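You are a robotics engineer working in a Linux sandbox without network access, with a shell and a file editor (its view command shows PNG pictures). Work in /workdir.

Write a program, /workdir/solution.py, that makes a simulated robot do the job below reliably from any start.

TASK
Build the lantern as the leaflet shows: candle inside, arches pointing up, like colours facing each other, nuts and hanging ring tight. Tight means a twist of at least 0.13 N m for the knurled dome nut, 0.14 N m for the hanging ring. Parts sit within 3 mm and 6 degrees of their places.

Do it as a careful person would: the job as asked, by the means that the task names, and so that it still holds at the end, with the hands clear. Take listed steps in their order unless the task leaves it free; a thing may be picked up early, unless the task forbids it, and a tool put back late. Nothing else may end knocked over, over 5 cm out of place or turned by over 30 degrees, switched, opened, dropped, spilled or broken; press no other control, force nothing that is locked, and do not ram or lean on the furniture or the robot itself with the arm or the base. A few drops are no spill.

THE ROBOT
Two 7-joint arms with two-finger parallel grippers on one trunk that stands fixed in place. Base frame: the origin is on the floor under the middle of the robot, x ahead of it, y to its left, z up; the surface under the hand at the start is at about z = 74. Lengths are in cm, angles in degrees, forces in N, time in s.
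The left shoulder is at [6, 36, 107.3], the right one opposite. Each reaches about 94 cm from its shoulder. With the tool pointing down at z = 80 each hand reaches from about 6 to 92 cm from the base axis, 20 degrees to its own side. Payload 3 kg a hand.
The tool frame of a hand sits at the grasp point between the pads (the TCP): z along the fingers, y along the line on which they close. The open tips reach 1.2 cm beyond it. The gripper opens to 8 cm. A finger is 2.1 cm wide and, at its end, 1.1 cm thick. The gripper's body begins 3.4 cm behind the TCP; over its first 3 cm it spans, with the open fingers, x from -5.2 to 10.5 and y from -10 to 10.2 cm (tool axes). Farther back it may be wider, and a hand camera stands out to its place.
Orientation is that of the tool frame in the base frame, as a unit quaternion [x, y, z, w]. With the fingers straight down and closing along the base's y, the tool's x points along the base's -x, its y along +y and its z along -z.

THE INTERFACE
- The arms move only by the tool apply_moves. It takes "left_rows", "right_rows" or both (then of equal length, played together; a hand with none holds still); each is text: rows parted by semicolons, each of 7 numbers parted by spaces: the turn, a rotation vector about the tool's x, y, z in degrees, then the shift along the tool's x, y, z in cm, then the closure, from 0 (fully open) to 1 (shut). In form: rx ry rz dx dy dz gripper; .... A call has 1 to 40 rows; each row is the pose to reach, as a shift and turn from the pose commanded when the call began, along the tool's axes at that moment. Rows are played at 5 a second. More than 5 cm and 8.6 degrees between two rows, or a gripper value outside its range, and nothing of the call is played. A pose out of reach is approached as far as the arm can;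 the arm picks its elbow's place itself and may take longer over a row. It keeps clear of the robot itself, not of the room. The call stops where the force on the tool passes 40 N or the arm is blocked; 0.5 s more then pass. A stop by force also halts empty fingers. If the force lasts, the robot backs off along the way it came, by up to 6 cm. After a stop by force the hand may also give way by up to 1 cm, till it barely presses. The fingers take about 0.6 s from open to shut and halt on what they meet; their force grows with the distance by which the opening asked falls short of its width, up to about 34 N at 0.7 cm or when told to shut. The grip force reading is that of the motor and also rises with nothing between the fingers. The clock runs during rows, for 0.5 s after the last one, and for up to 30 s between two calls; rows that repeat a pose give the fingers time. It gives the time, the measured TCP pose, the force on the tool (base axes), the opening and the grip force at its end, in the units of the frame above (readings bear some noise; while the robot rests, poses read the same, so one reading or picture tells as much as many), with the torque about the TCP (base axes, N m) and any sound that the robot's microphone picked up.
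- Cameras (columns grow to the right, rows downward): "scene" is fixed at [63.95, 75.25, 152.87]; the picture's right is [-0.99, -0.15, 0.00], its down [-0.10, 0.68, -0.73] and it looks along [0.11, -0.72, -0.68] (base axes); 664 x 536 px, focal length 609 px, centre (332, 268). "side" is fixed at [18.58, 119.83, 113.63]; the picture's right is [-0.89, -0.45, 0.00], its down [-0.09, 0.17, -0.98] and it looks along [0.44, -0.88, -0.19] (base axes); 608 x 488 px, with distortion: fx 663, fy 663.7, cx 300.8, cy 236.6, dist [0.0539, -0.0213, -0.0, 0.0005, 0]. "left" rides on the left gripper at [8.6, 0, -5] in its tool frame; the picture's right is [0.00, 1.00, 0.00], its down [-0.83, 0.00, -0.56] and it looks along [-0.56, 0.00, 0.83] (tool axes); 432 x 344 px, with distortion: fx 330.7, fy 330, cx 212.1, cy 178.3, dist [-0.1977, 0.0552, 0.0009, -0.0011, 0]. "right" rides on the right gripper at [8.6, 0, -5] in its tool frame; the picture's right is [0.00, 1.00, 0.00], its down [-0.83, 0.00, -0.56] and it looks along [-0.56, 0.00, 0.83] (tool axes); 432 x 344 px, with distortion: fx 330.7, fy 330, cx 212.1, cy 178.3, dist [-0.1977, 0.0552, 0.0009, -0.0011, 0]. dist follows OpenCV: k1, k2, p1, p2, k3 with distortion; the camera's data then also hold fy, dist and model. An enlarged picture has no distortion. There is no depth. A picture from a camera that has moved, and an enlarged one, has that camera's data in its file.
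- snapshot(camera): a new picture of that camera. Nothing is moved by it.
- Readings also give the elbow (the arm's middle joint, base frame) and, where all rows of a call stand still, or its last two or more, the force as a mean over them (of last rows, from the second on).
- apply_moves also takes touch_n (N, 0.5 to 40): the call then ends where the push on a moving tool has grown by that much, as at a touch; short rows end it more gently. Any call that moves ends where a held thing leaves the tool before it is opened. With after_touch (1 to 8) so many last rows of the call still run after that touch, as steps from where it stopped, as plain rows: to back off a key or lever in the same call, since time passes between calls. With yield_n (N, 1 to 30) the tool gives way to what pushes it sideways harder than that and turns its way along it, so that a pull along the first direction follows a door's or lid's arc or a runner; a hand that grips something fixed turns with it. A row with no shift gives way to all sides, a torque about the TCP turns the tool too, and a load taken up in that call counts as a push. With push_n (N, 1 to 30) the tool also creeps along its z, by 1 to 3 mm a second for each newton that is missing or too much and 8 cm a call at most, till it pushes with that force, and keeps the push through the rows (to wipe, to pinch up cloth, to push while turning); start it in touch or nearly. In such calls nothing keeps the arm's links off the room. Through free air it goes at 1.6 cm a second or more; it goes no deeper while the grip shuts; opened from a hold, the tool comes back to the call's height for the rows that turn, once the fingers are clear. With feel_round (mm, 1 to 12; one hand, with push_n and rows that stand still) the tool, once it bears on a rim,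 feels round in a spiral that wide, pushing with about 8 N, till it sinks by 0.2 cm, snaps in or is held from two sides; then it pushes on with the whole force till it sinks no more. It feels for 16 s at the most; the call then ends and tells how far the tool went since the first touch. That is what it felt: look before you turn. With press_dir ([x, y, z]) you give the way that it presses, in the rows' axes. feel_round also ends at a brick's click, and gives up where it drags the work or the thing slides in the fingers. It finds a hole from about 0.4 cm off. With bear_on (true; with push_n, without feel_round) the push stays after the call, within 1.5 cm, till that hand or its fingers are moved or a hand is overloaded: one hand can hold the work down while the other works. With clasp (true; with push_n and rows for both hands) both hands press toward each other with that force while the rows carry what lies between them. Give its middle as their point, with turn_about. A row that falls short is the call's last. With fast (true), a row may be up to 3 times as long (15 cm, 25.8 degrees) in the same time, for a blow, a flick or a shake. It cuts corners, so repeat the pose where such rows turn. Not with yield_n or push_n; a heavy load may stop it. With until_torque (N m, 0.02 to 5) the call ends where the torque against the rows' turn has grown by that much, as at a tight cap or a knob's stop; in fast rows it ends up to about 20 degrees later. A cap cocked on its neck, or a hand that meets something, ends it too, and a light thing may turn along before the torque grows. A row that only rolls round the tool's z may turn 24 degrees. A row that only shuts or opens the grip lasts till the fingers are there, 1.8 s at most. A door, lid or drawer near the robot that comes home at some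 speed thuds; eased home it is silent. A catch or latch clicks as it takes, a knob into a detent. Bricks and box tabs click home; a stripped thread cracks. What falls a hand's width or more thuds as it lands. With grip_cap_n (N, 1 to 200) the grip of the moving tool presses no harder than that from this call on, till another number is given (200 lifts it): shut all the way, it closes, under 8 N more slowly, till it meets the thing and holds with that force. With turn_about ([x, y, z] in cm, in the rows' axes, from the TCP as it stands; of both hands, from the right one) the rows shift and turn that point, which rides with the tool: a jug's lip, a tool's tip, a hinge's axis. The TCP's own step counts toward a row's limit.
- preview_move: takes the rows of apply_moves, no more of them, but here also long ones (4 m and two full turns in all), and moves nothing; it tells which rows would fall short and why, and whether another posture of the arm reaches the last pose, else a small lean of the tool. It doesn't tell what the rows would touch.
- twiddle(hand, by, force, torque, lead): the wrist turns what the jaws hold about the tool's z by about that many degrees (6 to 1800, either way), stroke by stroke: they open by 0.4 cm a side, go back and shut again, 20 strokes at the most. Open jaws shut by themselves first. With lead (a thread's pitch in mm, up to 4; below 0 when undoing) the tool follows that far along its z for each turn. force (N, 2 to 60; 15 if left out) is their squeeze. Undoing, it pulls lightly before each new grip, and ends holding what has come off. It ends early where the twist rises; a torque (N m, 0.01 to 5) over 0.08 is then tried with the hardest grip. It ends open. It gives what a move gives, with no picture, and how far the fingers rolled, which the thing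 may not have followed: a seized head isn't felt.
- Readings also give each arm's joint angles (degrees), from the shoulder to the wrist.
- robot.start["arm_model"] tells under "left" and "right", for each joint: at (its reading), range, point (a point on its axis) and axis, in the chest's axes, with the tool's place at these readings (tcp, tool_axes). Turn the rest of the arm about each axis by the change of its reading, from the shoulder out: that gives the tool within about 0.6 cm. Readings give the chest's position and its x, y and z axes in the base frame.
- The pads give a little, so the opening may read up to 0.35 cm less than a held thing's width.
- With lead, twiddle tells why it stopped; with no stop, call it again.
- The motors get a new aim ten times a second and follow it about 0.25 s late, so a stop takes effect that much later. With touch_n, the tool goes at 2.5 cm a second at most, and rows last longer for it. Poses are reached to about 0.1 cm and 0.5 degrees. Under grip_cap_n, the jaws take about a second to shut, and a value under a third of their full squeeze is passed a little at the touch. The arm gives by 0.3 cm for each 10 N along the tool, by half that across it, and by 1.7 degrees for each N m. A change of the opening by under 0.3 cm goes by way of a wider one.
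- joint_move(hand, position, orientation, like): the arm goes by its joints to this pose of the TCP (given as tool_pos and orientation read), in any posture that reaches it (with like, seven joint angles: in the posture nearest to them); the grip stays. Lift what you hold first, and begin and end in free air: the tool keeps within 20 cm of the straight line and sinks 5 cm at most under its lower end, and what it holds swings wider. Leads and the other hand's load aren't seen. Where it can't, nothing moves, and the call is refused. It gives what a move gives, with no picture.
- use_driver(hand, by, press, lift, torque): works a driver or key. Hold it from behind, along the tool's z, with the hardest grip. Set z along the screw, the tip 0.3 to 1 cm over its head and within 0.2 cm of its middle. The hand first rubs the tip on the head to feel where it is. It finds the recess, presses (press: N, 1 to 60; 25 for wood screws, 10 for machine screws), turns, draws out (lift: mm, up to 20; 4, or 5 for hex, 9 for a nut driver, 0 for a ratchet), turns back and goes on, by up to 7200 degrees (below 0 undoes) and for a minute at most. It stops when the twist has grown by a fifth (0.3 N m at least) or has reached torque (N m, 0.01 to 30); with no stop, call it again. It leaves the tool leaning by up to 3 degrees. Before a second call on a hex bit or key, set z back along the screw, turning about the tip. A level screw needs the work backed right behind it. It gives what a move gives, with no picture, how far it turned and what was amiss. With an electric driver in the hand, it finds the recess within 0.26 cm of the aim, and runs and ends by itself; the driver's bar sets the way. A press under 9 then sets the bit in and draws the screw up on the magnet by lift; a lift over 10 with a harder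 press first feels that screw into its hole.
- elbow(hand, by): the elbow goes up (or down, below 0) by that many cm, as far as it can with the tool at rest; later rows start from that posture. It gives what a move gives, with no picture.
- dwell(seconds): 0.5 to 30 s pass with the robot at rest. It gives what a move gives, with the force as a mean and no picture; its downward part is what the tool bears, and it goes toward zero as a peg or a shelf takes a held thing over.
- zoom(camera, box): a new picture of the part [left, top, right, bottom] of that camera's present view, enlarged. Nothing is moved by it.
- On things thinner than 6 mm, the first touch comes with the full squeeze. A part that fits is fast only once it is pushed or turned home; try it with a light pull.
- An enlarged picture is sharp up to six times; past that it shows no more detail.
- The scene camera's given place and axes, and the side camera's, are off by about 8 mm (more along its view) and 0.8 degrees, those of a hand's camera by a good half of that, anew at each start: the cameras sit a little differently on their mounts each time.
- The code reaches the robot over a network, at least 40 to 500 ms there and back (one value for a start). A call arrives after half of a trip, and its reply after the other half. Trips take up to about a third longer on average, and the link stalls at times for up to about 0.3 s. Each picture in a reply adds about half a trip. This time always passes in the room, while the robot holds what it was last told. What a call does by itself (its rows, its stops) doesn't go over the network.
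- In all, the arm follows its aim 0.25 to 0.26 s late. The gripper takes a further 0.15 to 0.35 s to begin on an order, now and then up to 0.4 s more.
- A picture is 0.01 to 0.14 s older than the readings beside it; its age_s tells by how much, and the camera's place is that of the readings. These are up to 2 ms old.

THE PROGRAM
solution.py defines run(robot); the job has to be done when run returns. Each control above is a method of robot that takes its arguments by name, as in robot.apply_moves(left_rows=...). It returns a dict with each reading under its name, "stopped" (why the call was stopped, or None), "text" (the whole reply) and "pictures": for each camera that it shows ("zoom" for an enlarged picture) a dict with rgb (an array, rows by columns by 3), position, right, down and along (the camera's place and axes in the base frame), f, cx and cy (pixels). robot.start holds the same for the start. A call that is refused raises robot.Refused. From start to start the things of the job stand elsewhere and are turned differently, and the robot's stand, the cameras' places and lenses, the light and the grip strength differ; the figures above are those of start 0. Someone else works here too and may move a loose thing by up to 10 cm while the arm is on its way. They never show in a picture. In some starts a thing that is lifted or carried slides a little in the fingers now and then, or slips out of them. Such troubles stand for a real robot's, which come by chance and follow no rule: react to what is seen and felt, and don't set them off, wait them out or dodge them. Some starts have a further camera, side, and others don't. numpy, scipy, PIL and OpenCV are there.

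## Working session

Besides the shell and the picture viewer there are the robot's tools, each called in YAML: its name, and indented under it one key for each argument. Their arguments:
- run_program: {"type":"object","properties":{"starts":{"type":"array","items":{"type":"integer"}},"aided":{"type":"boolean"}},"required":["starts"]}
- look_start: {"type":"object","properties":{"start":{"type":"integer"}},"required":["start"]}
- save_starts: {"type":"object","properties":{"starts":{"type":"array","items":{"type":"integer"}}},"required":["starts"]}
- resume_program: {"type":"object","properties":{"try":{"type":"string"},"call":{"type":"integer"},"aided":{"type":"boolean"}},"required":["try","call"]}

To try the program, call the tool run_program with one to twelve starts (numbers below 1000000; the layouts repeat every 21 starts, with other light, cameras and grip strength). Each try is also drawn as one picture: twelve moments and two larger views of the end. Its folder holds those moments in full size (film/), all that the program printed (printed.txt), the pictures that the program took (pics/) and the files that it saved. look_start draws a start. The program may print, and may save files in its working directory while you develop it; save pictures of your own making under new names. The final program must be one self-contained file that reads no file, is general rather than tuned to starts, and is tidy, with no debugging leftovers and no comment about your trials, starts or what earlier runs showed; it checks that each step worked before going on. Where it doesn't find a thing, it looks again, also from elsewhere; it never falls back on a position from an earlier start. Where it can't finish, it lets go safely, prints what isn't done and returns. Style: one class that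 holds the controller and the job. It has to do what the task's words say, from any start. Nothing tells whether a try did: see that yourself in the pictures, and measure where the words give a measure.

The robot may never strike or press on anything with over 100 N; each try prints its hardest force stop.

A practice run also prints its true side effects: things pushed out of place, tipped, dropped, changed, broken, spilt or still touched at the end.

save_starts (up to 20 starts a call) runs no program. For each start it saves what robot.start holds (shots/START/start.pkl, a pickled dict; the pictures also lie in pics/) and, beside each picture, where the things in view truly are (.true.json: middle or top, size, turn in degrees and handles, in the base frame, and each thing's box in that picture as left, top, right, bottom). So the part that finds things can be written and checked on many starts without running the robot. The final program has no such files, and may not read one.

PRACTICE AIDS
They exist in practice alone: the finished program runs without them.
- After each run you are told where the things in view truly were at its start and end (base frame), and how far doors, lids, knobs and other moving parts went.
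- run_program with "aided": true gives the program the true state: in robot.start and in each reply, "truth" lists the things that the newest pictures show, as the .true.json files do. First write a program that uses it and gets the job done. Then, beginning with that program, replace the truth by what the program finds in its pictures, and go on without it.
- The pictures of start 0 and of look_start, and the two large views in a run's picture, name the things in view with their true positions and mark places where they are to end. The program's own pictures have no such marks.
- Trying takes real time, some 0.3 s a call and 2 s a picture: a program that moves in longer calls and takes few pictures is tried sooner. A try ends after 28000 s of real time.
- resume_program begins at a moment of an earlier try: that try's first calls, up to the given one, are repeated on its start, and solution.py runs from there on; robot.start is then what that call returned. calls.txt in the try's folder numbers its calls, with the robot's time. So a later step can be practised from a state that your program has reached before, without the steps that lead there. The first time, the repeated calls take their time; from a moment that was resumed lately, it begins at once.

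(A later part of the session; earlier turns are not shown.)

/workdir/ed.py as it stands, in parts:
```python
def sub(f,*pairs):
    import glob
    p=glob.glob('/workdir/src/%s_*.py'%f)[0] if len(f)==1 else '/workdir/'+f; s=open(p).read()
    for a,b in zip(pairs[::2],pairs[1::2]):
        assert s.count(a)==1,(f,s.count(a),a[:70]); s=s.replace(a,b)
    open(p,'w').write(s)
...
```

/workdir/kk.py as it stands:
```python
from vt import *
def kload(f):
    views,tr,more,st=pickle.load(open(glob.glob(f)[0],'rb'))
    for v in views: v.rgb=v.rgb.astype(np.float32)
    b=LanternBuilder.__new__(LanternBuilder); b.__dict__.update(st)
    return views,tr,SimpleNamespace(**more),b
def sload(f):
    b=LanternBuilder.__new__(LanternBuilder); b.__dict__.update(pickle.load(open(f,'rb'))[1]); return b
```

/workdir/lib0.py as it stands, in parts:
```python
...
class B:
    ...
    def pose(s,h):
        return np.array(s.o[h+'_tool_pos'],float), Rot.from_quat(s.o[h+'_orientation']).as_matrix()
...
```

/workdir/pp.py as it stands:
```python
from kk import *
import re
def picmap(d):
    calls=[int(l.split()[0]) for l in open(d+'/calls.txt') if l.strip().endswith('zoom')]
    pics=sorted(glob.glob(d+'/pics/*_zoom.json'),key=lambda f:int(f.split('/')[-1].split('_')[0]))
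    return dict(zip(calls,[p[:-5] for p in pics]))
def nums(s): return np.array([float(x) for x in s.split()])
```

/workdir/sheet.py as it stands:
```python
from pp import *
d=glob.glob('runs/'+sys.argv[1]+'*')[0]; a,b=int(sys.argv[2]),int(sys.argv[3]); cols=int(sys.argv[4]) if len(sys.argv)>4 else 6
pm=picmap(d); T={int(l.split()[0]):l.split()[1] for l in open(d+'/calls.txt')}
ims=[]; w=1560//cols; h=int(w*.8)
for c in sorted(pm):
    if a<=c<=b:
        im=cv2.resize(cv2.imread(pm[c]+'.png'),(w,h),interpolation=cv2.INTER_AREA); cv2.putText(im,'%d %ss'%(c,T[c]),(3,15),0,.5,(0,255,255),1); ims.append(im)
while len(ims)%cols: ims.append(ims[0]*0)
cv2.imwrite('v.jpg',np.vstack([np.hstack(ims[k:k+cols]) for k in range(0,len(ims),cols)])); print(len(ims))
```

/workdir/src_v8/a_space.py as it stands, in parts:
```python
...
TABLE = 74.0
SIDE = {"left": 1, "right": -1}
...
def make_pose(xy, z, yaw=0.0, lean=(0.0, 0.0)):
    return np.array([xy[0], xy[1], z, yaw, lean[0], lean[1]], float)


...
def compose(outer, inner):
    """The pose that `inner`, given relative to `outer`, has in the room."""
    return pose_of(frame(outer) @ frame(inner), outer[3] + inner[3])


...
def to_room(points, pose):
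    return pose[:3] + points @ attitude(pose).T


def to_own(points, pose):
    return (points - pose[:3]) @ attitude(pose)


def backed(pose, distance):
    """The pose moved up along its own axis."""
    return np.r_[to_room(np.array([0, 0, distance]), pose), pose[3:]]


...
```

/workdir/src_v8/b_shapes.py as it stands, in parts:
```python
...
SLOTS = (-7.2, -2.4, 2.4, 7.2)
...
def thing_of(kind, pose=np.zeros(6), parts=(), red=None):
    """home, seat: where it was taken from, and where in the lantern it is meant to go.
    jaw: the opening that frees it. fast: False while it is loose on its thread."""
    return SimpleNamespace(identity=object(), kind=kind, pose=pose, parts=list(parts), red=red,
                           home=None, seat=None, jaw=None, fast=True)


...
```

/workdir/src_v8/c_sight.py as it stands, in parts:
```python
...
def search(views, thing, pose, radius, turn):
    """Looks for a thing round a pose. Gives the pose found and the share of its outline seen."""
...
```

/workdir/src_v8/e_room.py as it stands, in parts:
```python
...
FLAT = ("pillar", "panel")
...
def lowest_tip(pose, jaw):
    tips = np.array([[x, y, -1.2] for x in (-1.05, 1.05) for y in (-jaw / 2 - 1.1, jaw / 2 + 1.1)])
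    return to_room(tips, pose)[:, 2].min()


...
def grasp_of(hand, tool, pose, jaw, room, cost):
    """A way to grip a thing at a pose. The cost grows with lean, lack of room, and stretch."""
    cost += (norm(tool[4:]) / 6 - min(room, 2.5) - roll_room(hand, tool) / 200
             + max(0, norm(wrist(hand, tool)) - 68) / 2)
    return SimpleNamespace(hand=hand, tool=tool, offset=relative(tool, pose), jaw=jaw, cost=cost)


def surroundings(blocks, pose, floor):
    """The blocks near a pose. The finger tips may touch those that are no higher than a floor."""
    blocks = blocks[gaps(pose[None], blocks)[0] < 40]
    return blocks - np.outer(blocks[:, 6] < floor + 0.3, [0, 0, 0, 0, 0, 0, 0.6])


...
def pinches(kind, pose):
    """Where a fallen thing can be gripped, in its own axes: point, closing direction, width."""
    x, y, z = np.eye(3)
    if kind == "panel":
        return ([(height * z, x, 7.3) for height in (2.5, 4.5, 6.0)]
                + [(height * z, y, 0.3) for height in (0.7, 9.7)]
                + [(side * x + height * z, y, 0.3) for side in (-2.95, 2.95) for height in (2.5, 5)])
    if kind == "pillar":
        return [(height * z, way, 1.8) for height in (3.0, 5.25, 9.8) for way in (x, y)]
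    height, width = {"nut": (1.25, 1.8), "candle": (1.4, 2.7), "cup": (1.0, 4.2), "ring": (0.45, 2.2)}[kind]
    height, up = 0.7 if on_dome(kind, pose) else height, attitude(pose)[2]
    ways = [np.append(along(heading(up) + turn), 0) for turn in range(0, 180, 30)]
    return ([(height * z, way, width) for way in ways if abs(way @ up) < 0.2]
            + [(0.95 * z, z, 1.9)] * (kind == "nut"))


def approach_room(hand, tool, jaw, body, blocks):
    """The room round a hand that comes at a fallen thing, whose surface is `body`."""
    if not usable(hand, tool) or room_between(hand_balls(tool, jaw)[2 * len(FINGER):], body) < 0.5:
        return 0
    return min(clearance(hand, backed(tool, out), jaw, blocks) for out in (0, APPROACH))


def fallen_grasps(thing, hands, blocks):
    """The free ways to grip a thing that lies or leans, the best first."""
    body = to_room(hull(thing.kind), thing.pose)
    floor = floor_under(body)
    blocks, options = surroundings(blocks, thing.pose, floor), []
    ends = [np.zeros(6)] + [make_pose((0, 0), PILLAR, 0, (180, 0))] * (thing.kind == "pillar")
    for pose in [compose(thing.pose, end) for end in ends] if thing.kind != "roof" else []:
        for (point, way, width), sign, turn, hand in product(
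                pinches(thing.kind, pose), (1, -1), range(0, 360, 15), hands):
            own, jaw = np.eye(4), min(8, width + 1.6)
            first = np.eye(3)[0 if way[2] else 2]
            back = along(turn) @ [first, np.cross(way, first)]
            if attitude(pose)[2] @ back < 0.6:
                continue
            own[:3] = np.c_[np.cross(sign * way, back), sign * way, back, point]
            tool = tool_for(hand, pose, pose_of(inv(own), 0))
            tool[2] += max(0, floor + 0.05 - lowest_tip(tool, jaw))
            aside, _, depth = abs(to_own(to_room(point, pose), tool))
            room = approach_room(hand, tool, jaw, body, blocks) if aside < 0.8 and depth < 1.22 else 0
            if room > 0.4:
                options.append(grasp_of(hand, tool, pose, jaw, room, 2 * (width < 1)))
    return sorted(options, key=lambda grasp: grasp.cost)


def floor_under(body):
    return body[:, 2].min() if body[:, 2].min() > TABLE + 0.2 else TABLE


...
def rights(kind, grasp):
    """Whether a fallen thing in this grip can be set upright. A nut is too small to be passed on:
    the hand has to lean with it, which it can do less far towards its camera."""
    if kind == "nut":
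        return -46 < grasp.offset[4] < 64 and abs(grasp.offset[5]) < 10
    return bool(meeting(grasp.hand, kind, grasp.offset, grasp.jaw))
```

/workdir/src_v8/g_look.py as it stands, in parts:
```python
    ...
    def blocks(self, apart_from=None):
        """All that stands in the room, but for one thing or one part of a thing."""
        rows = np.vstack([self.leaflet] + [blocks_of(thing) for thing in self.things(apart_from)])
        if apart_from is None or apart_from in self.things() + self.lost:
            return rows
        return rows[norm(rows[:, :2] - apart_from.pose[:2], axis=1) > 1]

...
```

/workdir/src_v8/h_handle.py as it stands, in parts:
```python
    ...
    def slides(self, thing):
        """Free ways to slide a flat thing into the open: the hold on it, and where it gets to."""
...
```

```bash
cd /workdir; export OMP_NUM_THREADS=1; cat > t53.py <<'E'
from kk import *
import re,collections
F={}
for f in sorted(glob.glob('runs/*/state08.pkl')): F[int(re.search(r'start(\d+)',f)[1])%21]=f
def sample_pose(rng,left,s):
    for _ in range(999):
        case=rng.choice(['lean','lean','flat','end','valley']); d=rng.choice([-1,1])
        if case in('lean','valley'):
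            yf=s+rng.uniform(-3,3) if case=='lean' else s+rng.choice([-1,1])*rng.uniform(1.2,3.6); zf=3.0 if case=='lean' else 0.8
            if abs(yf)>8.2: continue
            nb=[y for y in left if (y-yf)*d>0]
            dist=min([abs(y-yf)-.3 for y in nb],default=99)
            if case=='lean':
                if dist>10.3 or dist<1: continue
                th=max(np.degrees(np.arcsin(dist/10.4)),0); 
                if 10.4*np.cos(np.radians(th))+zf>11.2: th=np.degrees(np.arctan2(dist,11.2-zf))
            else:
                rib=min([abs(y-d*1.1-yf) for y in SLOTS if (y-d*1.1-yf)*d>0],default=99)
                if rib>50: continue
                th=min(np.degrees(np.arctan2(rib,2.2)),np.degrees(np.arcsin(min(1,dist/10.4))))
                if th<8: continue
        elif case=='flat':
            yc=s+d*rng.uniform(3,7); yf=yc-d*5.2; zf=3.15; th=90
            if abs(yc)>8 or any(abs(y-yc)<5.4 for y in left): continue
        else:
            a=rng.uniform(18,50); e=np.sign(s); L=3/np.sin(np.radians(a))
            ylow=e*(8.3+3/np.tan(np.radians(a))); yhigh=ylow-e*10.4*np.cos(np.radians(a))
            if L<5.2 and 0 or any((y-yhigh)*e>-.2 for y in left): continue
            if rng.random()<.7: yf,zf,th,d=yhigh,10.4*np.sin(np.radians(a))+.15,90+a,e
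            else: yf,zf,th,d=ylow,.15,90-a,-e
        p=make_pose((0,yf),zf,0,(0,-d*th))
        return case,compose(make_pose((rng.normal(0,.7),0),0,rng.normal(0,3)),p)
C=collections.Counter(); t0=time.process_time(); bad=[]
for n in range(int(sys.argv[1]),21,int(sys.argv[2])):
  for k in range(int(sys.argv[3])):
    rng=np.random.default_rng([n,k]); b=sload(F[n]); b.spoilt=[]; rack=b.holder['panel']
    order=list(rng.permutation(4)); keep=order[1:1+rng.integers(0,4)]; s=SLOTS[order[0]]
    rack.parts=[thing_of('panel',make_pose((0,SLOTS[i]),.8)) for i in keep]
    case,p=sample_pose(rng,[SLOTS[i] for i in keep],s)
    t=thing_of('panel',compose(rack.pose,p)); b.loose.append(t)
    gs=fallen_grasps(t,SIDE,b.blocks(t))
    r='right' if any(rights('panel',g) for g in gs) else 'grip' if gs else 'slide' if next(b.slides(t),None) else 'none'
    C[case,r]+=1
    if r in('slide','none'): print(n,k,case,r,'left',[SLOTS[i] for i in keep],p,'rack',rack.pose[[0,1,3]],flush=True)
print(sorted(C.items()),time.process_time()-t0)
E
(python3 t53.py 0 2 8 > v/a.txt &  python3 t53.py 1 2 8 > v/b.txt; wait); cat v/a.txt v/b.txt | cut -c1-400
```

```text
0 3 valley slide left [-2.4, -7.2, 7.2] [ 1.21  4.36  0.8  -3.09  1.16 21.52] rack [ 79.4   31.   -22.77]
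2 4 lean slide left [2.4, -7.2] [-0.32  0.28  3.   -6.18  4.71 43.44] rack [71.8  31.4  31.45]
4 5 end slide left [-2.4] [  0.11  -4.24   5.72  -2.93   6.25 122.2 ] rack [76.2  28.6  11.44]
6 5 end slide left [-7.2, 2.4, -2.4] [-1.01 11.41  0.15  0.15 -0.12 46.04] rack [81.8  32.6  -8.47]
6 6 end slide left [-2.4] [  0.7  -12.5    0.15   1.49   1.42 -54.44] rack [81.8  32.6  -8.47]
8 0 end slide left [-2.4, 2.4, -7.2] [   0.4     4.42    5.43    2.87    6.04 -120.36] rack [ 83.    33.   -14.19]
8 6 end slide left [-2.4, 2.4] [   0.5     3.96    6.47   -2.33   -5.17 -127.31] rack [ 83.    33.   -14.19]
10 3 lean slide left [7.2, -2.4, -7.2] [  0.29  -0.54   3.    -1.18  -0.94 -45.65] rack [ 70.2   31.   -28.49]
10 7 valley slide left [2.4, -7.2, 7.2] [ 0.51 -0.24  0.8  -5.33  2.38 25.56] rack [ 70.2   31.   -28.49]
12 3 end slide left [] [-0.09 13.13  0.15 -1.87  1.9  58.17] rack [ 80.2  27.8 -34.2]
14 0 end slide left [7.2] [ -0.37 -12.38   0.15   1.12   1.05 -53.67] rack [ 69.4   28.2  -19.91]
14 6 end slide left [2.4, -2.4] [ -0.61 -11.8    0.15  -4.59  -3.98 -49.58] rack [ 69.4   28.2  -19.91]
16 2 end slide left [-2.4, -7.2] [ 0.44 12.71  0.15 -0.49  0.48 55.8 ] rack [78.6  31.4  40.02]
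16 4 valley slide left [-2.4, 2.4] [ 0.95 -4.89  0.8   0.4  -0.2  28.9 ] rack [78.6  31.4  40.02]
18 4 end slide left [-2.4, 7.2] [ -0.27 -12.05   0.15  -2.99  -2.68 -51.37] rack [63.4 27.   0. ]
18 5 valley slide left [7.2, -2.4, -7.2] [ -0.35  -0.64   0.8   -2.7   -1.95 -41.34] rack [63.4 27.   0. ]
18 6 lean slide left [7.2, -7.2] [-0.94 -0.67  3.    1.07 -0.69 37.24] rack [63.4 27.   0. ]
20 3 valley slide left [-2.4, 7.2] [-0.62  4.81  0.8  -1.01  0.54 30.78] rack [ 64.2   30.2  -14.19]
20 6 end slide left [7.2, -2.4] [ -0.96 -12.56   0.15  -1.97  -1.88 -54.89] rack [ 64.2   30.2  -14.19]
[((np.str_('end'), 'grip'), 4), ((np.str_('end'), 'right'), 23), ((np.str_('end'), 'slide'), 11), ((np.str_('flat'), 'right'), 3), ((np.str_('lean'), 'grip'), 19), ((np.str_('lean'), 'right'), 5), ((np.str_('lean'), 'slide'), 3), ((np.str_('valley'), 'grip'), 15), ((np.str_('valley'), 'slide'), 5)] 77.59227959600001
1 4 end slide left [-7.2, -2.4, 2.4] [ 1.62 12.64  0.15 -0.4   0.38 55.34] rack [ 76.2   32.2  -19.91]
1 5 valley none left [-7.2, 2.4, 7.2] [ -0.78  -0.1    0.8   -0.34  -0.07 -12.19] rack [ 76.2   32.2  -19.91]
3 1 end slide left [-2.4] [ -0.12  -4.31   5.61   0.41  -0.86 121.68] rack [82.6  27.4   5.72]
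3 3 end slide left [2.4] [  1.17 -14.97   0.15   2.79   3.21 -65.75] rack [82.6  27.4   5.72]
3 5 valley slide left [2.4, -2.4, 7.2] [-0.45 -4.34  0.8   1.   -0.67 38.61] rack [82.6  27.4   5.72]
5 1 valley slide left [-7.2, 7.2] [ -1.45   4.84   0.8    2.54   0.51 -11.4 ] rack [ 69.8   33.   -25.63]
11 4 lean slide left [2.4, -7.2, 7.2] [-0.6   0.23  3.   -5.94  4.49 43.09] rack [75.   30.2  -8.47]
13 4 end slide left [-2.4] [  0.77 -12.68   0.15   2.95   2.87 -55.59] rack [82.2  31.8  25.73]
13 5 flat slide left [7.2, -7.2] [ -0.87  -4.02   3.15  -4.98  -7.81 -89.66] rack [82.2  31.8  25.73]
15 5 valley slide left [-7.2, 7.2, -2.4] [ -0.99   3.87   0.8    4.46   1.31 -16.8 ] rack [ 72.6   31.   -17.05]
15 6 end slide left [-2.4, -7.2] [-0.99 11.42  0.15 -1.31  1.06 46.18] rack [ 72.6   31.   -17.05]
17 2 flat slide left [7.2, 2.4] [-0.74 -0.94  3.15 -0.73  1.15 89.99] rack [79.   29.   34.31]
17 3 lean slide left [2.4, -2.4] [  0.26  -7.98   3.    -4.1   -2.35 -32.8 ] rack [79.   29.   34.31]
17 5 end slide left [2.4] [  0.5   -6.53   3.82   1.18  -2.28 110.61] rack [79.   29.   34.31]
17 7 end slide left [] [ -1.38 -12.11   0.15  -4.35  -3.95 -51.87] rack [79.   29.   34.31]
19 3 lean slide left [-2.4, 7.2] [  0.48  -8.13   3.     2.59   1.52 -33.54] rack [84.2 30.2  0. ]
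19 6 flat slide left [] [ 1.26  9.1   3.15 -3.62  5.68 89.82] rack [84.2 30.2  0. ]
[((np.str_('end'), 'grip'), 4), ((np.str_('end'), 'right'), 11), ((np.str_('end'), 'slide'), 7), ((np.str_('flat'), 'grip'), 2), ((np.str_('flat'), 'right'), 5), ((np.str_('flat'), 'slide'), 3), ((np.str_('lean'), 'grip'), 19), ((np.str_('lean'), 'right'), 4), ((np.str_('lean'), 'slide'), 3), ((np.str_('valley'), 'grip'), 18), ((np.str_('valley'), 'none'), 1), ((np.str_('valley'), 'slide'), 3)] 61
```

```bash
cd /workdir; export OMP_NUM_THREADS=1; cat ed.py; python3 - <<'E'
from ed import *
sub('e','''            tool[2] += max(0, floor + 0.05 - lowest_tip(tool, jaw))
            aside, _, depth = abs(to_own(to_room(point, pose), tool))
            room = approach_room(hand, tool, jaw, body, blocks) if aside < 0.8 and depth < 1.22 else 0
            if room > 0.4:
                options.append(grasp_of(hand, tool, pose, jaw, room, 2 * (width < 1)))
''','''            for out in (0, 0.4, 0.8)[:1 + 2 * (propped and width > 1)]:  # with the very tips, if need be
                tips = backed(tool, out)
                tips[2] += max(0, floor + 0.05 - lowest_tip(tips, jaw))
                aside, _, depth = abs(to_own(to_room(point, pose), tips))
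                room = approach_room(hand, tips, jaw, body, blocks) if aside < 0.8 and depth < 1.22 else 0
                if room > 0.4:
                    options.append(grasp_of(hand, tips, pose, jaw, room, 2 * (width < 1) + 2 * out))
                    break
''')
sub('e','''    floor = floor_under(body)
    blocks, options = surroundings(blocks, thing.pose, floor), []
    ends =''','''    floor, propped = floor_under(body), thing.kind in FLAT and body[:, 2].max() > TABLE + 2.8
    blocks, options = surroundings(blocks, thing.pose, floor), []
    ends =''')
sub('e','for height in (2.5, 4.5, 6.0)]','for height in (1.2, 2.5, 4.5, 6.0, 7.5, 9.0)]')
E
(python3 t53.py 0 2 8 > v/a.txt &  python3 t53.py 1 2 8 > v/b.txt; wait); cat v/a.txt v/b.txt | sed 's/np.str_//g' | cut -c1-400
```

```text
def sub(f,*pairs):
    import glob
    p=glob.glob('/workdir/src/%s_*.py'%f)[0] if len(f)==1 else '/workdir/'+f; s=open(p).read()
    for a,b in zip(pairs[::2],pairs[1::2]):
        assert s.count(a)==1,(f,s.count(a),a[:70]); s=s.replace(a,b)
    open(p,'w').write(s)
def between(f,a,b,new):
    import glob
    p=glob.glob('/workdir/src/%s_*.py'%f)[0] if len(f)==1 else '/workdir/'+f; s=open(p).read()
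    i=s.index(a); j=s.index(b,i) if b else len(s); open(p,'w').write(s[:i]+new+s[j:])
8 0 end slide left [-2.4, 2.4, -7.2] [   0.4     4.42    5.43    2.87    6.04 -120.36] rack [ 83.    33.   -14.19]
8 6 end slide left [-2.4, 2.4] [   0.5     3.96    6.47   -2.33   -5.17 -127.31] rack [ 83.    33.   -14.19]
16 4 valley slide left [-2.4, 2.4] [ 0.95 -4.89  0.8   0.4  -0.2  28.9 ] rack [78.6  31.4  40.02]
[((('end'), 'grip'), 9), ((('end'), 'right'), 27), ((('end'), 'slide'), 2), ((('flat'), 'right'), 3), ((('lean'), 'grip'), 21), ((('lean'), 'right'), 6), ((('valley'), 'grip'), 18), ((('valley'), 'right'), 1), ((('valley'), 'slide'), 1)] 84.08455440099999
1 5 valley none left [-7.2, 2.4, 7.2] [ -0.78  -0.1    0.8   -0.34  -0.07 -12.19] rack [ 76.2   32.2  -19.91]
3 1 end slide left [-2.4] [ -0.12  -4.31   5.61   0.41  -0.86 121.68] rack [82.6  27.4   5.72]
3 3 end slide left [2.4] [  1.17 -14.97   0.15   2.79   3.21 -65.75] rack [82.6  27.4   5.72]
13 4 end slide left [-2.4] [  0.77 -12.68   0.15   2.95   2.87 -55.59] rack [82.2  31.8  25.73]
13 5 flat slide left [7.2, -7.2] [ -0.87  -4.02   3.15  -4.98  -7.81 -89.66] rack [82.2  31.8  25.73]
15 5 valley slide left [-7.2, 7.2, -2.4] [ -0.99   3.87   0.8    4.46   1.31 -16.8 ] rack [ 72.6   31.   -17.05]
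17 2 flat slide left [7.2, 2.4] [-0.74 -0.94  3.15 -0.73  1.15 89.99] rack [79.   29.   34.31]
17 3 lean slide left [2.4, -2.4] [  0.26  -7.98   3.    -4.1   -2.35 -32.8 ] rack [79.   29.   34.31]
17 5 end slide left [2.4] [  0.5   -6.53   3.82   1.18  -2.28 110.61] rack [79.   29.   34.31]
[((('end'), 'grip'), 3), ((('end'), 'right'), 15), ((('end'), 'slide'), 4), ((('flat'), 'grip'), 2), ((('flat'), 'right'), 6), ((('flat'), 'slide'), 2), ((('lean'), 'grip'), 20), ((('lean'), 'right'), 5), ((('lean'), 'slide'), 1), ((('valley'), 'grip'), 19), ((('valley'), 'none'), 1), ((('valley'), 'right'), 1), ((('valley'), 'slide'), 1)] 78.79226706899999
```

```bash
cd /workdir; export OMP_NUM_THREADS=1; python3 sheet.py 035_start109 860 965 5;  awk '{print $1,$2,$3,$4}' runs/035_start109/calls.txt | sed -n '860,965p' | awk '{printf "%s:%s:%s  ", $1,$2,substr($4,1,4)} END{print ""}'; grep -h -B14 -A3 "PULL ring" runs/033*/log.txt runs/034*/log.txt | cut -c1-230 | head -90
```

```text
15
860:1827.3:appl  861:1830.4:appl  862:1832.6:appl  863:1833.6:appl  864:1835.6:appl  865:1835.8:zoom  866:1839.2:appl  867:1839.3:zoom  868:1843.5:appl  869:1847.3:appl  870:1847.4:zoom  871:1850.9:appl  872:1851.0:zoom  873:1854.0:appl  874:1854.2:zoom  875:1857.4:appl  876:1857.5:zoom  877:1861.7:appl  878:1867.6:appl  879:1868.6:appl  880:1869.7:appl  881:1870.7:appl  882:1871.7:appl  883:1872.7:appl  884:1874.5:appl  885:1875.5:appl  886:1876.7:appl  887:1877.7:appl  888:1878.7:appl  889:1879.7:appl  890:1881.5:appl  891:1883.7:appl  892:1888.2:appl  893:1888.3:zoom  894:1889.4:appl  895:1890.2:appl  896:1891.3:appl  897:1892.3:appl  898:1893.3:appl  899:1896.7:appl  900:1900.7:appl  901:1903.4:appl  902:1904.2:appl  903:1906.2:appl  904:1906.3:zoom  905:1909.8:appl  906:1909.9:zoom  907:1913.1:appl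  908:1913.2:zoom  909:1914.2:appl  910:1915.3:appl  911:1916.4:appl  912:1917.4:appl  913:1918.4:appl  914:1919.4:appl  915:1920.4:appl  916:1923.9:appl  917:1927.9:appl  918:1929.5:appl  919:1930.2:appl  920:1932.5:appl  921:1935.2:appl  922:1941.8:appl  923:1943.7:appl  924:1946.4:appl  925:1952.0:appl  926:1953.6:appl  927:1956.3:appl  928:1962.1:appl  929:1964.1:appl  930:1966.8:appl  931:1972.6:appl  932:1974.4:appl  933:1977.0:appl  934:1982.7:appl  935:1984.1:appl  936:1986.7:appl  937:1992.5:appl  938:1994.4:appl  939:1997.0:appl  940:2002.8:appl  941:2004.4:appl  942:2007.0:appl  943:2012.7:appl  944:2015.0:appl  945:2017.6:appl  946:2023.5:appl  947:2025.0:appl  948:2027.6:appl  949:2033.2:appl  950:2034.6:appl  951:2037.2:appl  952:2043.1:appl  953:2044.8:appl  954:2047.4:appl  955:2049.2:appl  956:2050.6:appl  957:2052.0:appl  958:2053.5:appl  959:2055.6:appl  960:2056.6:appl  961:2058.2:appl  962:2058.3:zoom  963:2061.8:appl  964:2061.9:zoom  965:2068.4:appl  
1175 2768       grip l ring view
1181 2786        gripped True [66.44 18.15 77.51  3.78  0.22  0.24] w 0.51 34.0 offset [-0.   0.  -3.5  0.  -0.  -0. ]
1182 2788      set_aside l [[61.   16.   74.   94.54  0.    0.  ] [61.   16.   74.   94.54  0.    0.  ] [ 61.    16.    74.   124.54   0.     0.  ] [61.   16.   74.   64.54  0.    0.  ]]
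1184 2800        hover tool [ 61.    16.02  77.51 -85.46   0.02  -0.24] foot miss [-0.04 -0.02  1.11] [0.23 0.16]
1185 2803       . l [60.95 16.05 77.5 ] F [-0.6, 0.3, 0.2] T 0.01 w 0.51 {'touch_n': 2.5} stopped in row 14 (left hand): the force on the tool changed by as much as was asked; the commanded pose now lies on the row's line, as far 
1187 2807        let go ring [ 60.97  16.04  73.99 -85.54   0.23   0.16]
1192 2819       ~ ring [ 60.89  16.07  74.05 -85.78] moved [-0.07  0.03 -0.24] seen 0.89 
1192 2819       located ring [ 60.89  16.07  74.   -85.78   0.     0.  ] 
1192 2819      grip r ring view
1202 2840       gripped True [60.91 16.06 77.51 93.97 -0.16 -0.17] w 0.51 34.1 offset [   0.     0.    -3.5 -180.    -0.    -0. ]
1205 2847     ~ held ring [   0.01    0.     -3.69 -180.      0.18   -0.01] moved [-0.01  0.   -0.18  0.02 -0.01] seen 0.72 
1208 2851     hover tool [ 64.27 -25.19  94.79 135.5    0.12  -0.13] foot miss [ 0.   -0.02  0.54] [-0.21 -0.08]
1209 2855    . r [ 64.3  -25.18  94.52] F [-1.9, -2.8, 0.7] T -0.02 w 0.51 {'touch_n': 2.5} stopped in row 17 (right hand): the force on the tool changed by as much as was asked; the commanded pose now lies on the row's line, as f
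1211 2861    . r [ 64.35 -25.21  94.48] F [-0.9, -0.8, -0.4] T -0.06 w 0.51 {'touch_n': 2.5} stopped in row 4 (right hand): the force on the tool changed by as much as was asked; the commanded pose now lies on the row's line, as f
1212 2862     PULL ring True
1214 2867    turn True [ 64.26 -25.14  94.49 174.04] w 4.8 0.1 F [-0.1, -0.3, -0.6] T -0.01 | None None None | [64.3, -25.2, 80.6] -81.0
1215 2874    turn True [ 64.29 -25.2   94.45 -44.67] w 0.57 13.6 F [1.6, -3.1, 0.0] T 0.01 | None None None | [64.3, -25.2, 80.6] -81.0
1217 2879    turn True [ 64.35 -25.09  94.44 133.84] w 4.78 0.1 F [-0.5, -0.1, -1.1] T -0.05 | None None None | [64.3, -25.2, 80.6] -81.0
--
1092 2633        let go ring [ 67.51 -15.68  75.09 398.6   61.62 -73.16]
1096 2640       ~ ring [ 66.89 -14.71  74.03 390.39] moved [ 0.86 -0.79 -8.21] seen 0.30 
1096 2640       located ring [ 67.49 -15.57  75.09 398.51  66.06 -76.37] 
1096 2640      grip r ring view
1110 2669       . r [ 67.18 -15.19  75.26] F [0.4, 0.2, -0.5] T 0.01 w 3.81 {'touch_n': 2} stopped in row 14 (right hand): the force on the tool changed by as much as was asked; the commanded pose now lies on the row's line, as fa
1112 2671       gripped True [ 67.2  -15.24  75.27 130.67  -2.78   3.29] w 2.07 38.2 offset [  -0.51    0.02   -0.13  267.57 -104.88    0.13]
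1113 2673      hand_over r
1115 2679       ~ held ring [  -0.51    0.02   -0.13  267.57 -104.88    0.13] moved [-0.03 -0.    0.07 -0.01  0.01] seen 0.38 
1123 2700       ~ held ring [-0.04 -0.   -3.38  0.    0.09  0.06] moved [-0.04 -0.    0.12  0.09  0.06] seen 0.74 
1127 2707     ~ base [63.32  4.07 74.11 76.56] moved [0.05 0.   0.19] seen 0.77 true d=[-0.02  0.03] z=74.0 dyaw=-1 tilt=0
1129 2712     ~ held ring [-0.05 -0.   -3.38 -0.    0.1   0.05] moved [-0.    0.   -0.    0.01 -0.  ] seen 0.74 
1135 2720     hover tool [63.37  4.09 94.48  5.88 -0.09 -0.06] foot miss [-0.01  0.03  0.53] [ 0.33 -0.15]
1136 2724    . l [63.31  4.12 94.23] F [-3.0, 1.3, 0.7] T -0.02 w 0.48 {'touch_n': 2.5} stopped in row 16 (left hand): the force on the tool changed by as much as was asked; the commanded pose now lies on the row's line, as far al
1138 2730    . l [63.25  4.07 94.24] F [0.6, 0.6, -0.3] T -0.06 w 0.48 {'touch_n': 2.5} stopped in row 4 (left hand): the force on the tool changed by as much as was asked; the commanded pose now lies on the row's line, as far alo
1139 2731     PULL ring True
1141 2736    turn True [63.29  3.99 94.27 44.67] w 4.83 0.1 F [0.8, 0.3, 0.4] T 0.0 | None None None | [63.4, 4.1, 80.6] -104.0
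1142 2744    turn True [  63.31    4.09   94.2  -173.81] w 0.55 11.6 F [0.9, 0.2, 0.4] T -0.04 | None None None | [63.4, 4.0, 80.6] -104.0
1144 2749    turn True [63.32  4.07 94.25  4.59] w 4.76 0.1 F [0.5, 0.3, -1.3] T 0.0 | None None None | [63.4, 4.0, 80.6] -104.0
--
1048 2360    turn False [69.34 -3.94 87.85 37.81] w 1.7 26.0 F [0.8, 0.3, -0.3] T 0.12 | [69.4, -3.9, 87.5] -155.0 [86.5, 88.4] | [64.0, -6.5, 80.6] -110.0
1054 2369     ~ base [63.98 -6.52 74.13 70.45] moved [ 0.04  0.03 -0.97] seen 0.76 true d=[0.02 0.02] z=74.0 dyaw=-0 tilt=0
1054 2369    ~ nut [69.36 -3.94 86.48 25.45] moved [0.02 0.04 0.  ] seen 0.96 true d=[0.04 0.04] z=86.5 dyaw=180 tilt=0
1054 2369  == step 17 done True cpu 7
1054 2369  fit_ring r
1059 2385      ~ base [64.01 -6.51 74.1  70.26] moved [ 0.04  0.01 -0.19] seen 0.76 true d=[-0.01  0.01] z=74.0 dyaw=-0 tilt=0
1063 2392       ~ ring [77.05  9.92 74.02 63.94] moved [ 0.07  0.02 11.16] seen 0.75 
1063 2392       located ring [77.05  9.92 74.   63.94  0.    0.  ] 
1063 2392      grip l ring view
1074 2414       gripped True [  77.02    9.87   77.6  -115.83   -0.06    0.1 ] w 0.52 26.1 offset [  0.    0.   -3.5 180.   -0.   -0. ]
1077 2420     ~ held ring [ -0.06  -0.    -3.59 180.     0.06   0.  ] moved [-0.01 -0.    0.01  0.    0.  ] seen 0.89 
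1084 2428     hover tool [64.08 -6.51 94.69 -1.23 -0.06 -0.  ] foot miss [ 0.05 -0.    0.62] [-0.05  0.  ]
1085 2431    . l [64.03 -6.53 94.51] F [-1.6, 0.5, -2.0] T -0.01 w 0.52 {'touch_n': 2.5} stopped in row 15 (left hand): the force on the tool changed by as much as was asked; the commanded pose now lies on the row's line, as far a
1087 2437    . l [64.13 -6.62 94.48] F [0.6, 0.0, -2.3] T -0.03 w 0.52 {'touch_n': 2.5} stopped in row 5 (left hand): the force on the tool changed by as much as was asked; the commanded pose now lies on the row's line, as far alo
1088 2438     PULL ring True
1090 2443    turn True [63.88 -6.51 94.61 37.09] w 4.74 0.0 F [0.2, -0.4, 0.3] T 0.0 | None None None | [64.2, -6.5, 80.6] -112.0
1091 2450    turn True [  63.92   -6.53   94.54 -181.49] w 0.59 13.4 F [4.6, -0.4, 0.4] T 0.04 | None None None | [64.0, -6.6, 80.7] -113.0
1093 2454    turn True [63.86 -6.51 94.6  -2.98] w 4.78 0.1 F [0.6, -0.5, -0.7] T 0.04 | None None None | [64.1, -6.6, 80.6] -113.0
```

View /workdir/v.jpg

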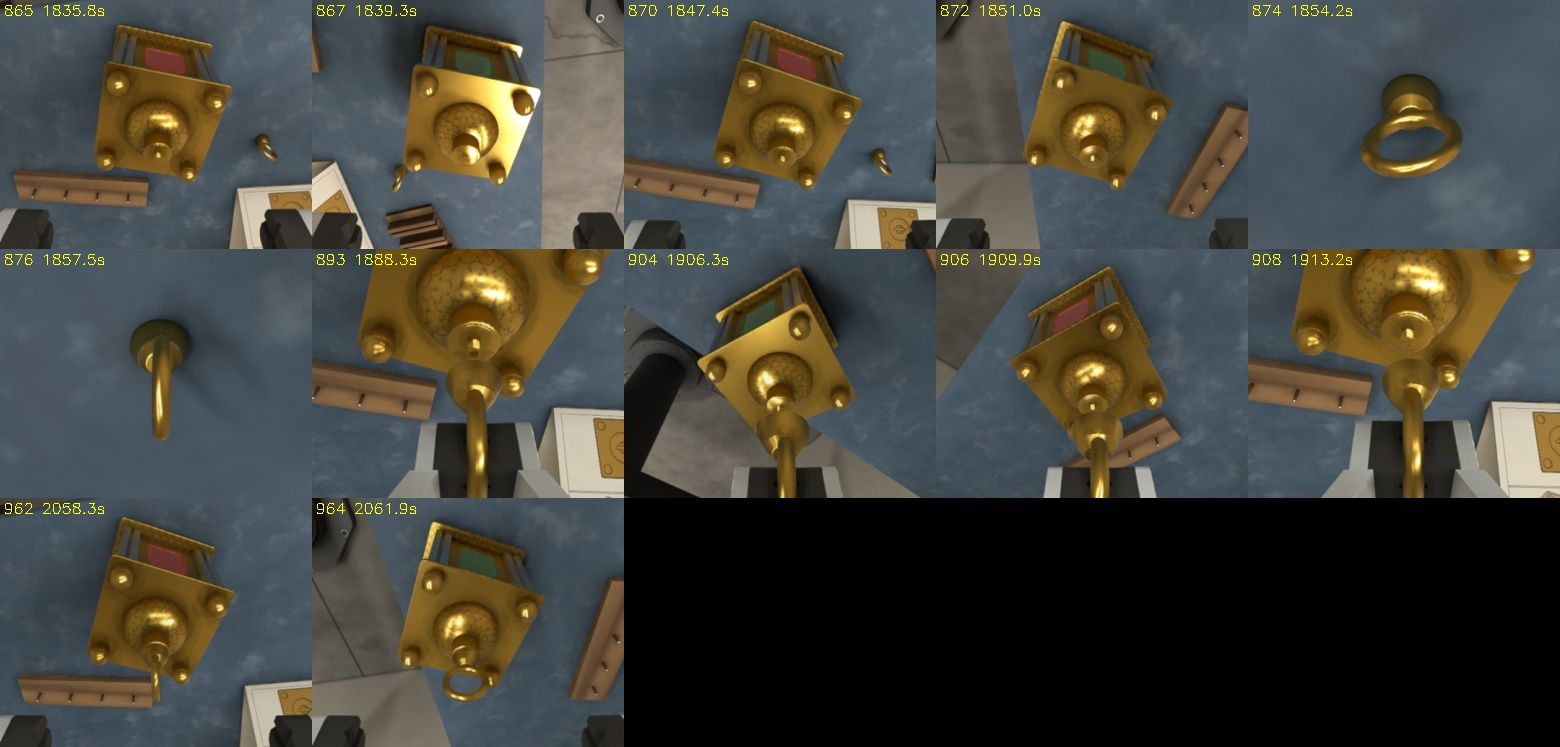

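```bash
cd /workdir; cat runs/035_start106/printed.txt; awk '{print $1,$2,$3,$4}' runs/035_start106/calls.txt | sed -n '985,1100p' | awk '{printf "%s:%s:%s  ", $1,$2,substr($4,1,4)} END{print ""}'; wc -l runs/035_start106/calls.txt; sed -n 1,40p runs/005_start0/printed.txt | cut -c1-400
```

```text
Trouble: the candle was not gripped.
Trouble: the ring slipped out of the fingers.
Trouble: the ring does not find its thread.
Trouble: the base is not where it was.
Trouble: the ring slipped out of the fingers.
Trouble: the ring cannot be brought within easy reach.
Trouble: the ring cannot be brought within easy reach.
Trouble: the ring cannot be brought within easy reach.
Trouble: the ring cannot be brought within easy reach.
Trouble: the ring cannot be brought within easy reach.
Trouble: the ring cannot be brought within easy reach.
Not done: tighten the ring.
985:2131.6:appl  986:2131.8:zoom  987:2135.9:appl  988:2136.1:zoom  989:2148.0:appl  990:2151.2:appl  991:2151.4:zoom  992:2155.6:appl  993:2155.8:zoom  994:2159.9:appl  995:2160.1:zoom  996:2194.8:appl  997:2197.9:appl  998:2198.1:zoom  999:2202.3:appl  1000:2202.5:zoom  1001:2206.7:appl  1002:2206.9:zoom  1003:2242.1:appl  1004:2243.9:join  1005:2248.6:appl  1006:2250.3:appl  1007:2250.5:zoom  1008:2254.6:appl  1009:2254.8:zoom  1010:2259.0:appl  1011:2259.2:zoom  1012:2292.9:appl  1013:2296.2:appl  1014:2296.4:zoom  1015:2300.6:appl  1016:2300.8:zoom  1017:2305.2:appl  1018:2305.4:zoom  1019:2340.1:appl  1020:2343.4:appl  1021:2343.6:zoom  1022:2347.8:appl  1023:2348.0:zoom  1024:2352.3:appl  1025:2352.5:zoom  1026:2387.2:appl  1027:2390.7:appl  1028:2390.9:zoom  1029:2395.1:appl  1030:2395.2:zoom  1031:2399.6:appl  1032:2399.8:zoom  1033:2434.5:appl  1034:2437.0:appl  1035:2437.2:zoom  1036:2441.4:appl  1037:2441.5:zoom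  1038:2445.9:appl  1039:2446.1:zoom  1040:2480.9:appl  1041:2484.3:appl  1042:2484.5:zoom  1043:2488.7:appl  1044:2488.9:zoom  1045:2493.3:appl  1046:2493.4:zoom  1047:2528.2:appl  1048:2531.4:appl  1049:2531.7:zoom  1050:2535.8:appl  1051:2536.0:zoom  1052:2540.4:appl  1053:2540.6:zoom  1054:2575.3:appl  1055:2578.8:appl  1056:2579.0:zoom  1057:2583.1:appl  1058:2583.3:zoom  1059:2587.7:appl  1060:2588.1:zoom  1061:2622.8:appl  1062:2625.5:appl  1063:2625.7:zoom  1064:2629.9:appl  1065:2630.1:zoom  1066:2634.2:appl  1067:2634.4:zoom  1068:2669.1:appl  1069:2672.0:appl  1070:2672.2:zoom  1071:2676.4:appl  1072:2676.6:zoom  1073:2680.7:appl  1074:2681.0:zoom  1075:2715.8:appl  1076:2718.8:appl  1077:2719.0:zoom  1078:2723.2:appl  1079:2723.5:zoom  1080:2727.7:appl  1081:2727.9:zoom  1082:2762.8:appl  1083:2765.1:appl  1084:2765.2:zoom  1085:2769.4:appl  1086:2769.6:zoom  1087:2773.8:appl  1088:2773.9:zoom  1089:2808.7:appl  1090:2810.4:appl  1091:2811.9:join  
1091 runs/035_start106/calls.txt
go         t4 [64.15 10.07 98.11] e [0.15 0.07 0.11] [0. 0. 0.] F [0.4, 1.5, 0.7] T [-0.01, 0.03, -0.01] w 7.99 0.2
dwell      t6 [64.14 10.06 98.12] e [0.14 0.06 0.12] [0. 0. 0.] F [0.0, 0.3, -0.2] T [0.04, 0.03, 0.03] w 7.99 0.0
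dwell      t8 [64.14 10.07 98.12] e [0.14 0.07 0.12] [0. 0. 0.] F [0.2, 0.6, 0.6] T [-0.04, -0.04, -0.04] w 7.99 0.1
hold       t10 [64.16  9.98 98.03] e [ 0.16 -0.02  0.03] [0. 0. 0.] F [0.0, 0.5, 0.4] T [0.01, 0.0, 0.0] w 7.99 0.1
time_s: 9.6
left_tool_pos: [64.16, 9.98, 98.03]
left_orientation: [0.0, 1.0, 0.0, 0.0]
left_ft_force: [0.0, 0.5, 0.4]
left_mean force: [-0.01, 0.09, 0.03]
left_wrist_torque: [0.01, 0.0, 0.0]
left_width: 7.99
left_finger_force: 0.1
left_joint angles: [16.4, 20.6, 8.5, 104.7, -3.7, 55.0, 26.5]
left_elbow: [23.56, 29.49, 134.16]
right_tool_pos: [50.01, -39.96, 103.87]
right_orientation: [0.0, 1.0, 0.0, 0.0]
right_ft_force: [-0.8, 0.5, 0.3]
right_mean force: [-0.31, 0.14, 0.08]
right_wrist_torque: [-0.01, -0.03, 0.03]
right_width: 8.02
right_finger_force: 0.1
right_joint angles: [-1.5, -16.0, -3.6, 141.1, -1.2, 54.8, -4.2]
right_elbow: [5.04, -36.61, 139.81]
left joints allow a turn about the tool's z of: [260.0, -100.0]
chest position: [0.0, 0.0, 107.3]
chest axes: [[1.0, 0.0, 0.0], [0.0, 1.0, 0.0], [0.0, 0.0, 1.0]]
[0.03, 0, 0] t11 [64.16  9.99 98.03] e [ 0.13 -0.01  0.03] [0. 0. 0.] F [0.5, 0.6, -0.4] T [0.03, -0.02, -0.02] w 7.99 0.0
[0.03, 0, 0] t12 [64.16  9.99 98.03] e [ 0.1  -0.01  0.03] [0. 0. 0.] F [0.5, 1.0, 0.4] T [0.01, 0.04, 0.01] w 7.99 0.0
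[0.03, 0, 0] t13 [64.16  9.99 98.03] e [ 0.07 -0.01  0.03] [0. 0. 0.] F [0.4, 0.6, 0.1] T [0.0, -0.04, 0.03] w 7.99 0.1
[0.03, 0, 0] t14 [64.16  9.98 98.03] e [ 0.04 -0.02  0.03] [0. 0. 0.] F [0.4, 0.4, -0.6] T [0.0, 0.01, -0.01] w 7.99 0.1
[-0.03, 0, 0] t15 [64.06  9.98 98.02] e [-0.03 -0.02  0.02] [0. 0. 0.] F [-0.1, -0.4, 0.0] T [0.01, 0.0, 0.02] w 7.99 0.1
[-0.03, 0, 0] t16 [64.06  9.96 98.03] e [ 0.   -0.04  0.03] [0. 0. 0.] F [0.0, 0.7, 0.1] T [-0.03, 0.03, 0.01] w 7.99 0.0
[-0.03, 0, 0] t17 [64.06  9.96 98.03] e [ 0.03 -0.04  0.03] [0. 0. 0.] F [-0.8, 0.7, 0.2] T [0.0, -0.02, 0.0] w 7.99 0.1
[-0.03, 0, 0] t18 [63.94  9.96 98.01] e [-0.06 -0.04  0.01] [0. 0. 0.] F [0.4, 0.3, 1.3] T [0.02, 0.01, -0.02] w 7.99 0.0
[0, 0.03, 0] t19 [63.94 10.05 98.02] e [-0.06  0.02  0.02] [0. 0. 0.] F [0.3, -0.2, -0.4] T [0.0, 0.03, 0.0] w 7.99 0.1
[0, 0.03, 0] t20 [63.94 10.04 98.03] e [-0.06 -0.02  0.03] [0. 0. 0.] F [-1.1, 0.0, 0.5] T [0.0, 0.0, 0.01] w 7.99 0.0
[0, 0.03, 0] t21 [63.94 10.04 98.03] e [-0.06 -0.05  0.03] [0. 0. 0.] F [-0.8, 0.1, 0.6] T [0.01, -0.02, -0.01] w 7.99 0.0
[0, 0.03, 0] t22 [64.03 10.15 98.02] e [0.03 0.03 0.02] [0. 0. 0.] F [-0.6, -0.2, -0.5] T [0.0, -0.01, -0.02] w 7.99 0.0
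[0, -0.03, 0] t23 [64.02 10.14 98.02] e [0.02 0.05 0.02] [0. 0. 0.] F [-0.1, -0.6, 0.8] T [-0.01, 0.0, -0.01] w 7.99 0.0
[0, -0.03, 0] t24 [64.02 10.14 98.02] e [0.02 0.08 0.02] [0. 0. 0.] F [-0.2, 0.2, 0.4] T [0.02, -0.04, 0.01] w 7.99 0.1
```

```bash
cd /workdir; awk '{print $1,$2,$3,$4}' runs/035_start106/calls.txt | sed -n '935,985p' | awk '{printf "%s:%s:%s  ", $1,$2,substr($4,1,4)} END{print ""}'; python3 sheet.py 035_start106 900 990 6; grep -h -B2 "PULL" runs/02[4-9]*/log.txt runs/03*/log.txt | grep -v "^--" | awk '/PULL/{print prev " => " $4,$5} {prev=$0}' | sed 's/(.* => / => /; s/{.*}//' | awk '{$1="";$2="";print}' | grep -E "ring|False" | cut -c1-150 | head -70
```

```text
935:2012.1:appl  936:2013.2:appl  937:2014.3:appl  938:2015.3:appl  939:2016.5:appl  940:2019.9:appl  941:2020.8:appl  942:2022.2:appl  943:2024.3:appl  944:2030.6:appl  945:2030.7:zoom  946:2035.0:appl  947:2038.3:appl  948:2040.2:appl  949:2041.6:appl  950:2043.7:appl  951:2049.5:appl  952:2049.7:zoom  953:2051.9:appl  954:2052.1:zoom  955:2055.7:appl  956:2055.9:zoom  957:2059.8:appl  958:2059.9:zoom  959:2061.1:appl  960:2062.2:appl  961:2063.3:appl  962:2064.4:appl  963:2065.5:appl  964:2066.5:appl  965:2067.6:appl  966:2070.2:appl  967:2078.6:appl  968:2082.7:appl  969:2085.3:appl  970:2086.2:appl  971:2088.3:appl  972:2088.4:zoom  973:2092.0:appl  974:2092.2:zoom  975:2096.4:appl  976:2096.6:zoom  977:2100.7:appl  978:2100.9:zoom  979:2105.1:appl  980:2105.3:zoom  981:2122.1:appl  982:2123.7:appl  983:2127.2:appl  984:2127.4:zoom  985:2131.6:appl  
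24
  . l [62.86 -7.87 94.45] F [1.5, -1.3, -0.6] T 0.0 w 0.5 stopped in row 5 => ring True
  . l [67.54 -0.52 94.41] F [-0.5, -0.7, -1.7] T 0.0 w 0.51 stopped in row 5 => ring True
  joints left [-112.8, -35.8, 139.5, 96.4, 26.4, 57.5, -120.9] [62.26, -0.74, 94.46] => ring True
  . r [ 68.43 -10.48 94.5 ] F [1.1, 0.2, -0.1] T -0.01 w 0.53 stopped in row 3 => ring True
  . l [63.07 -2.7 94.48] F [-3.9, 1.6, 0.6] T 0.03 w 0.51 stopped in row 6 => ring True
  . r [62.39 -3.35 88.55] F [0.2, 0.8, -0.5] T 0.02 w 1.66 stopped in row 15 => nut False
  . l [66.16 1.18 94.41] F [1.1, 1.2, -1.2] T -0.02 w 0.52 stopped in row 5 => ring True
  . l [63.1 -9.6 94.49] F [0.1, -1.5, -0.3] T -0.03 w 0.48 stopped in row 5 => ring True
  . l [65.8 0.73 94.46] F [-1.2, 0.0, -1.1] T 0.0 w 0.53 stopped in row 5 => ring True
  . r [ 64.35 -25.21 94.48] F [-0.9, -0.8, -0.4] T -0.06 w 0.51 stopped in row 4 => ring True
  . l [63.25 4.07 94.24] F [0.6, 0.6, -0.3] T -0.06 w 0.48 stopped in row 4 => ring True
  . l [64.13 -6.62 94.48] F [0.6, 0.0, -2.3] T -0.03 w 0.52 stopped in row 5 => ring True
```

```bash
cd /workdir; sed -n 150,220p dev_tail.py; cat mk.py; python3 - <<'E'
from kk import *
for f in sorted(glob.glob('runs/03[34]*/state01.pkl')): print(f,sload(f).eye)
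E
```

```text
    pickle.dump((G.n, {k: v for k, v in self.__dict__.items() if k not in ('robot', 'now', 'troubles')}), open('state%02d.pkl' % G.step, 'wb'))
    return r
LanternBuilder.insist = insist
_steps = LanternBuilder.steps
LanternBuilder.steps = lambda self: _steps(self)[CFG.get('step', 0):]
def run(robot):
    G.b = b = LanternBuilder(Proxy(robot)); G.step = CFG.get('step', 0)
    if 'state' in CFG: b.__dict__.update(pickle.load(open(CFG['state'], 'rb'))[1])
    if 'chaos' in CFG:
        base = [t for t in robot.start['truth'] if 'base' in t['name']][0]['centre']
        G.plan = CFG['chaos'][min(CFG['chaos'], key=lambda k: norm(np.array(k) - base[:2]))]
    try:
        if 'test' in globals(): test(b)
        else: b.build()
    except Stop as e: print(e, 't=%.0f' % G.t, 'calls', G.n)
    except Exception: log(traceback.format_exc()); print(traceback.format_exc()[-600:])
"""mk.py [final] [stop=N] [from=RUNDIR:STEP] [test=file] [key=value]"""
import sys,glob,pickle
src=''.join(open(f).read() for f in sorted(glob.glob('src/*.py')))
if sys.argv[1:]==['final']: open('solution.py','w').write(src); sys.exit()
cfg={}; extra=''
for a in sys.argv[1:]:
    k,v=a.split('=')
    if k=='from':
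        d,s=v.split(':'); d=glob.glob('/workdir/runs/'+d+'*')[0]; cfg['state']='%s/state%02d.pkl'%(d,int(s)); cfg['step']=int(s); cfg['call']=pickle.load(open(cfg['state'],'rb'))[0]; print('resume',d.split('/')[-1],'call',cfg['call'])
    elif k=='test': extra=open(v).read()
    else: cfg[k]=eval(v)
open('solution.py','w').write(src+'\nCFG=%r\n'%cfg+open('dev_tail.py').read()+extra)
runs/033_start4/state01.pkl {'left': array([-8.62, -0.01,  5.04]), 'right': array([-8.6 , -0.01,  4.93])}
runs/033_start6/state01.pkl {'left': array([-8.61, -0.01,  5.04]), 'right': array([-8.53,  0.  ,  4.86])}
runs/033_start7/state01.pkl {'left': array([-8.62, -0.01,  5.03]), 'right': array([-8.6 , -0.  ,  4.95])}
runs/033_start8/state01.pkl {'left': array([-8.62,  0.  ,  5.03]), 'right': array([-8.34,  0.01,  4.56])}
runs/034_start0/state01.pkl {'left': array([-8.62,  0.  ,  5.03]), 'right': array([-8.6 , -0.01,  4.93])}
runs/034_start11/state01.pkl {'left': array([-8.61, -0.  ,  5.04]), 'right': array([-8.62, -0.  ,  4.92])}
runs/034_start17/state01.pkl {'left': array([-8.61, -0.  ,  5.05]), 'right': array([-8.6 ,  0.01,  4.94])}
runs/034_start7/state01.pkl {'left': array([-8.61, -0.  ,  5.04]), 'right': array([-8.6 , -0.  ,  4.95])}
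```

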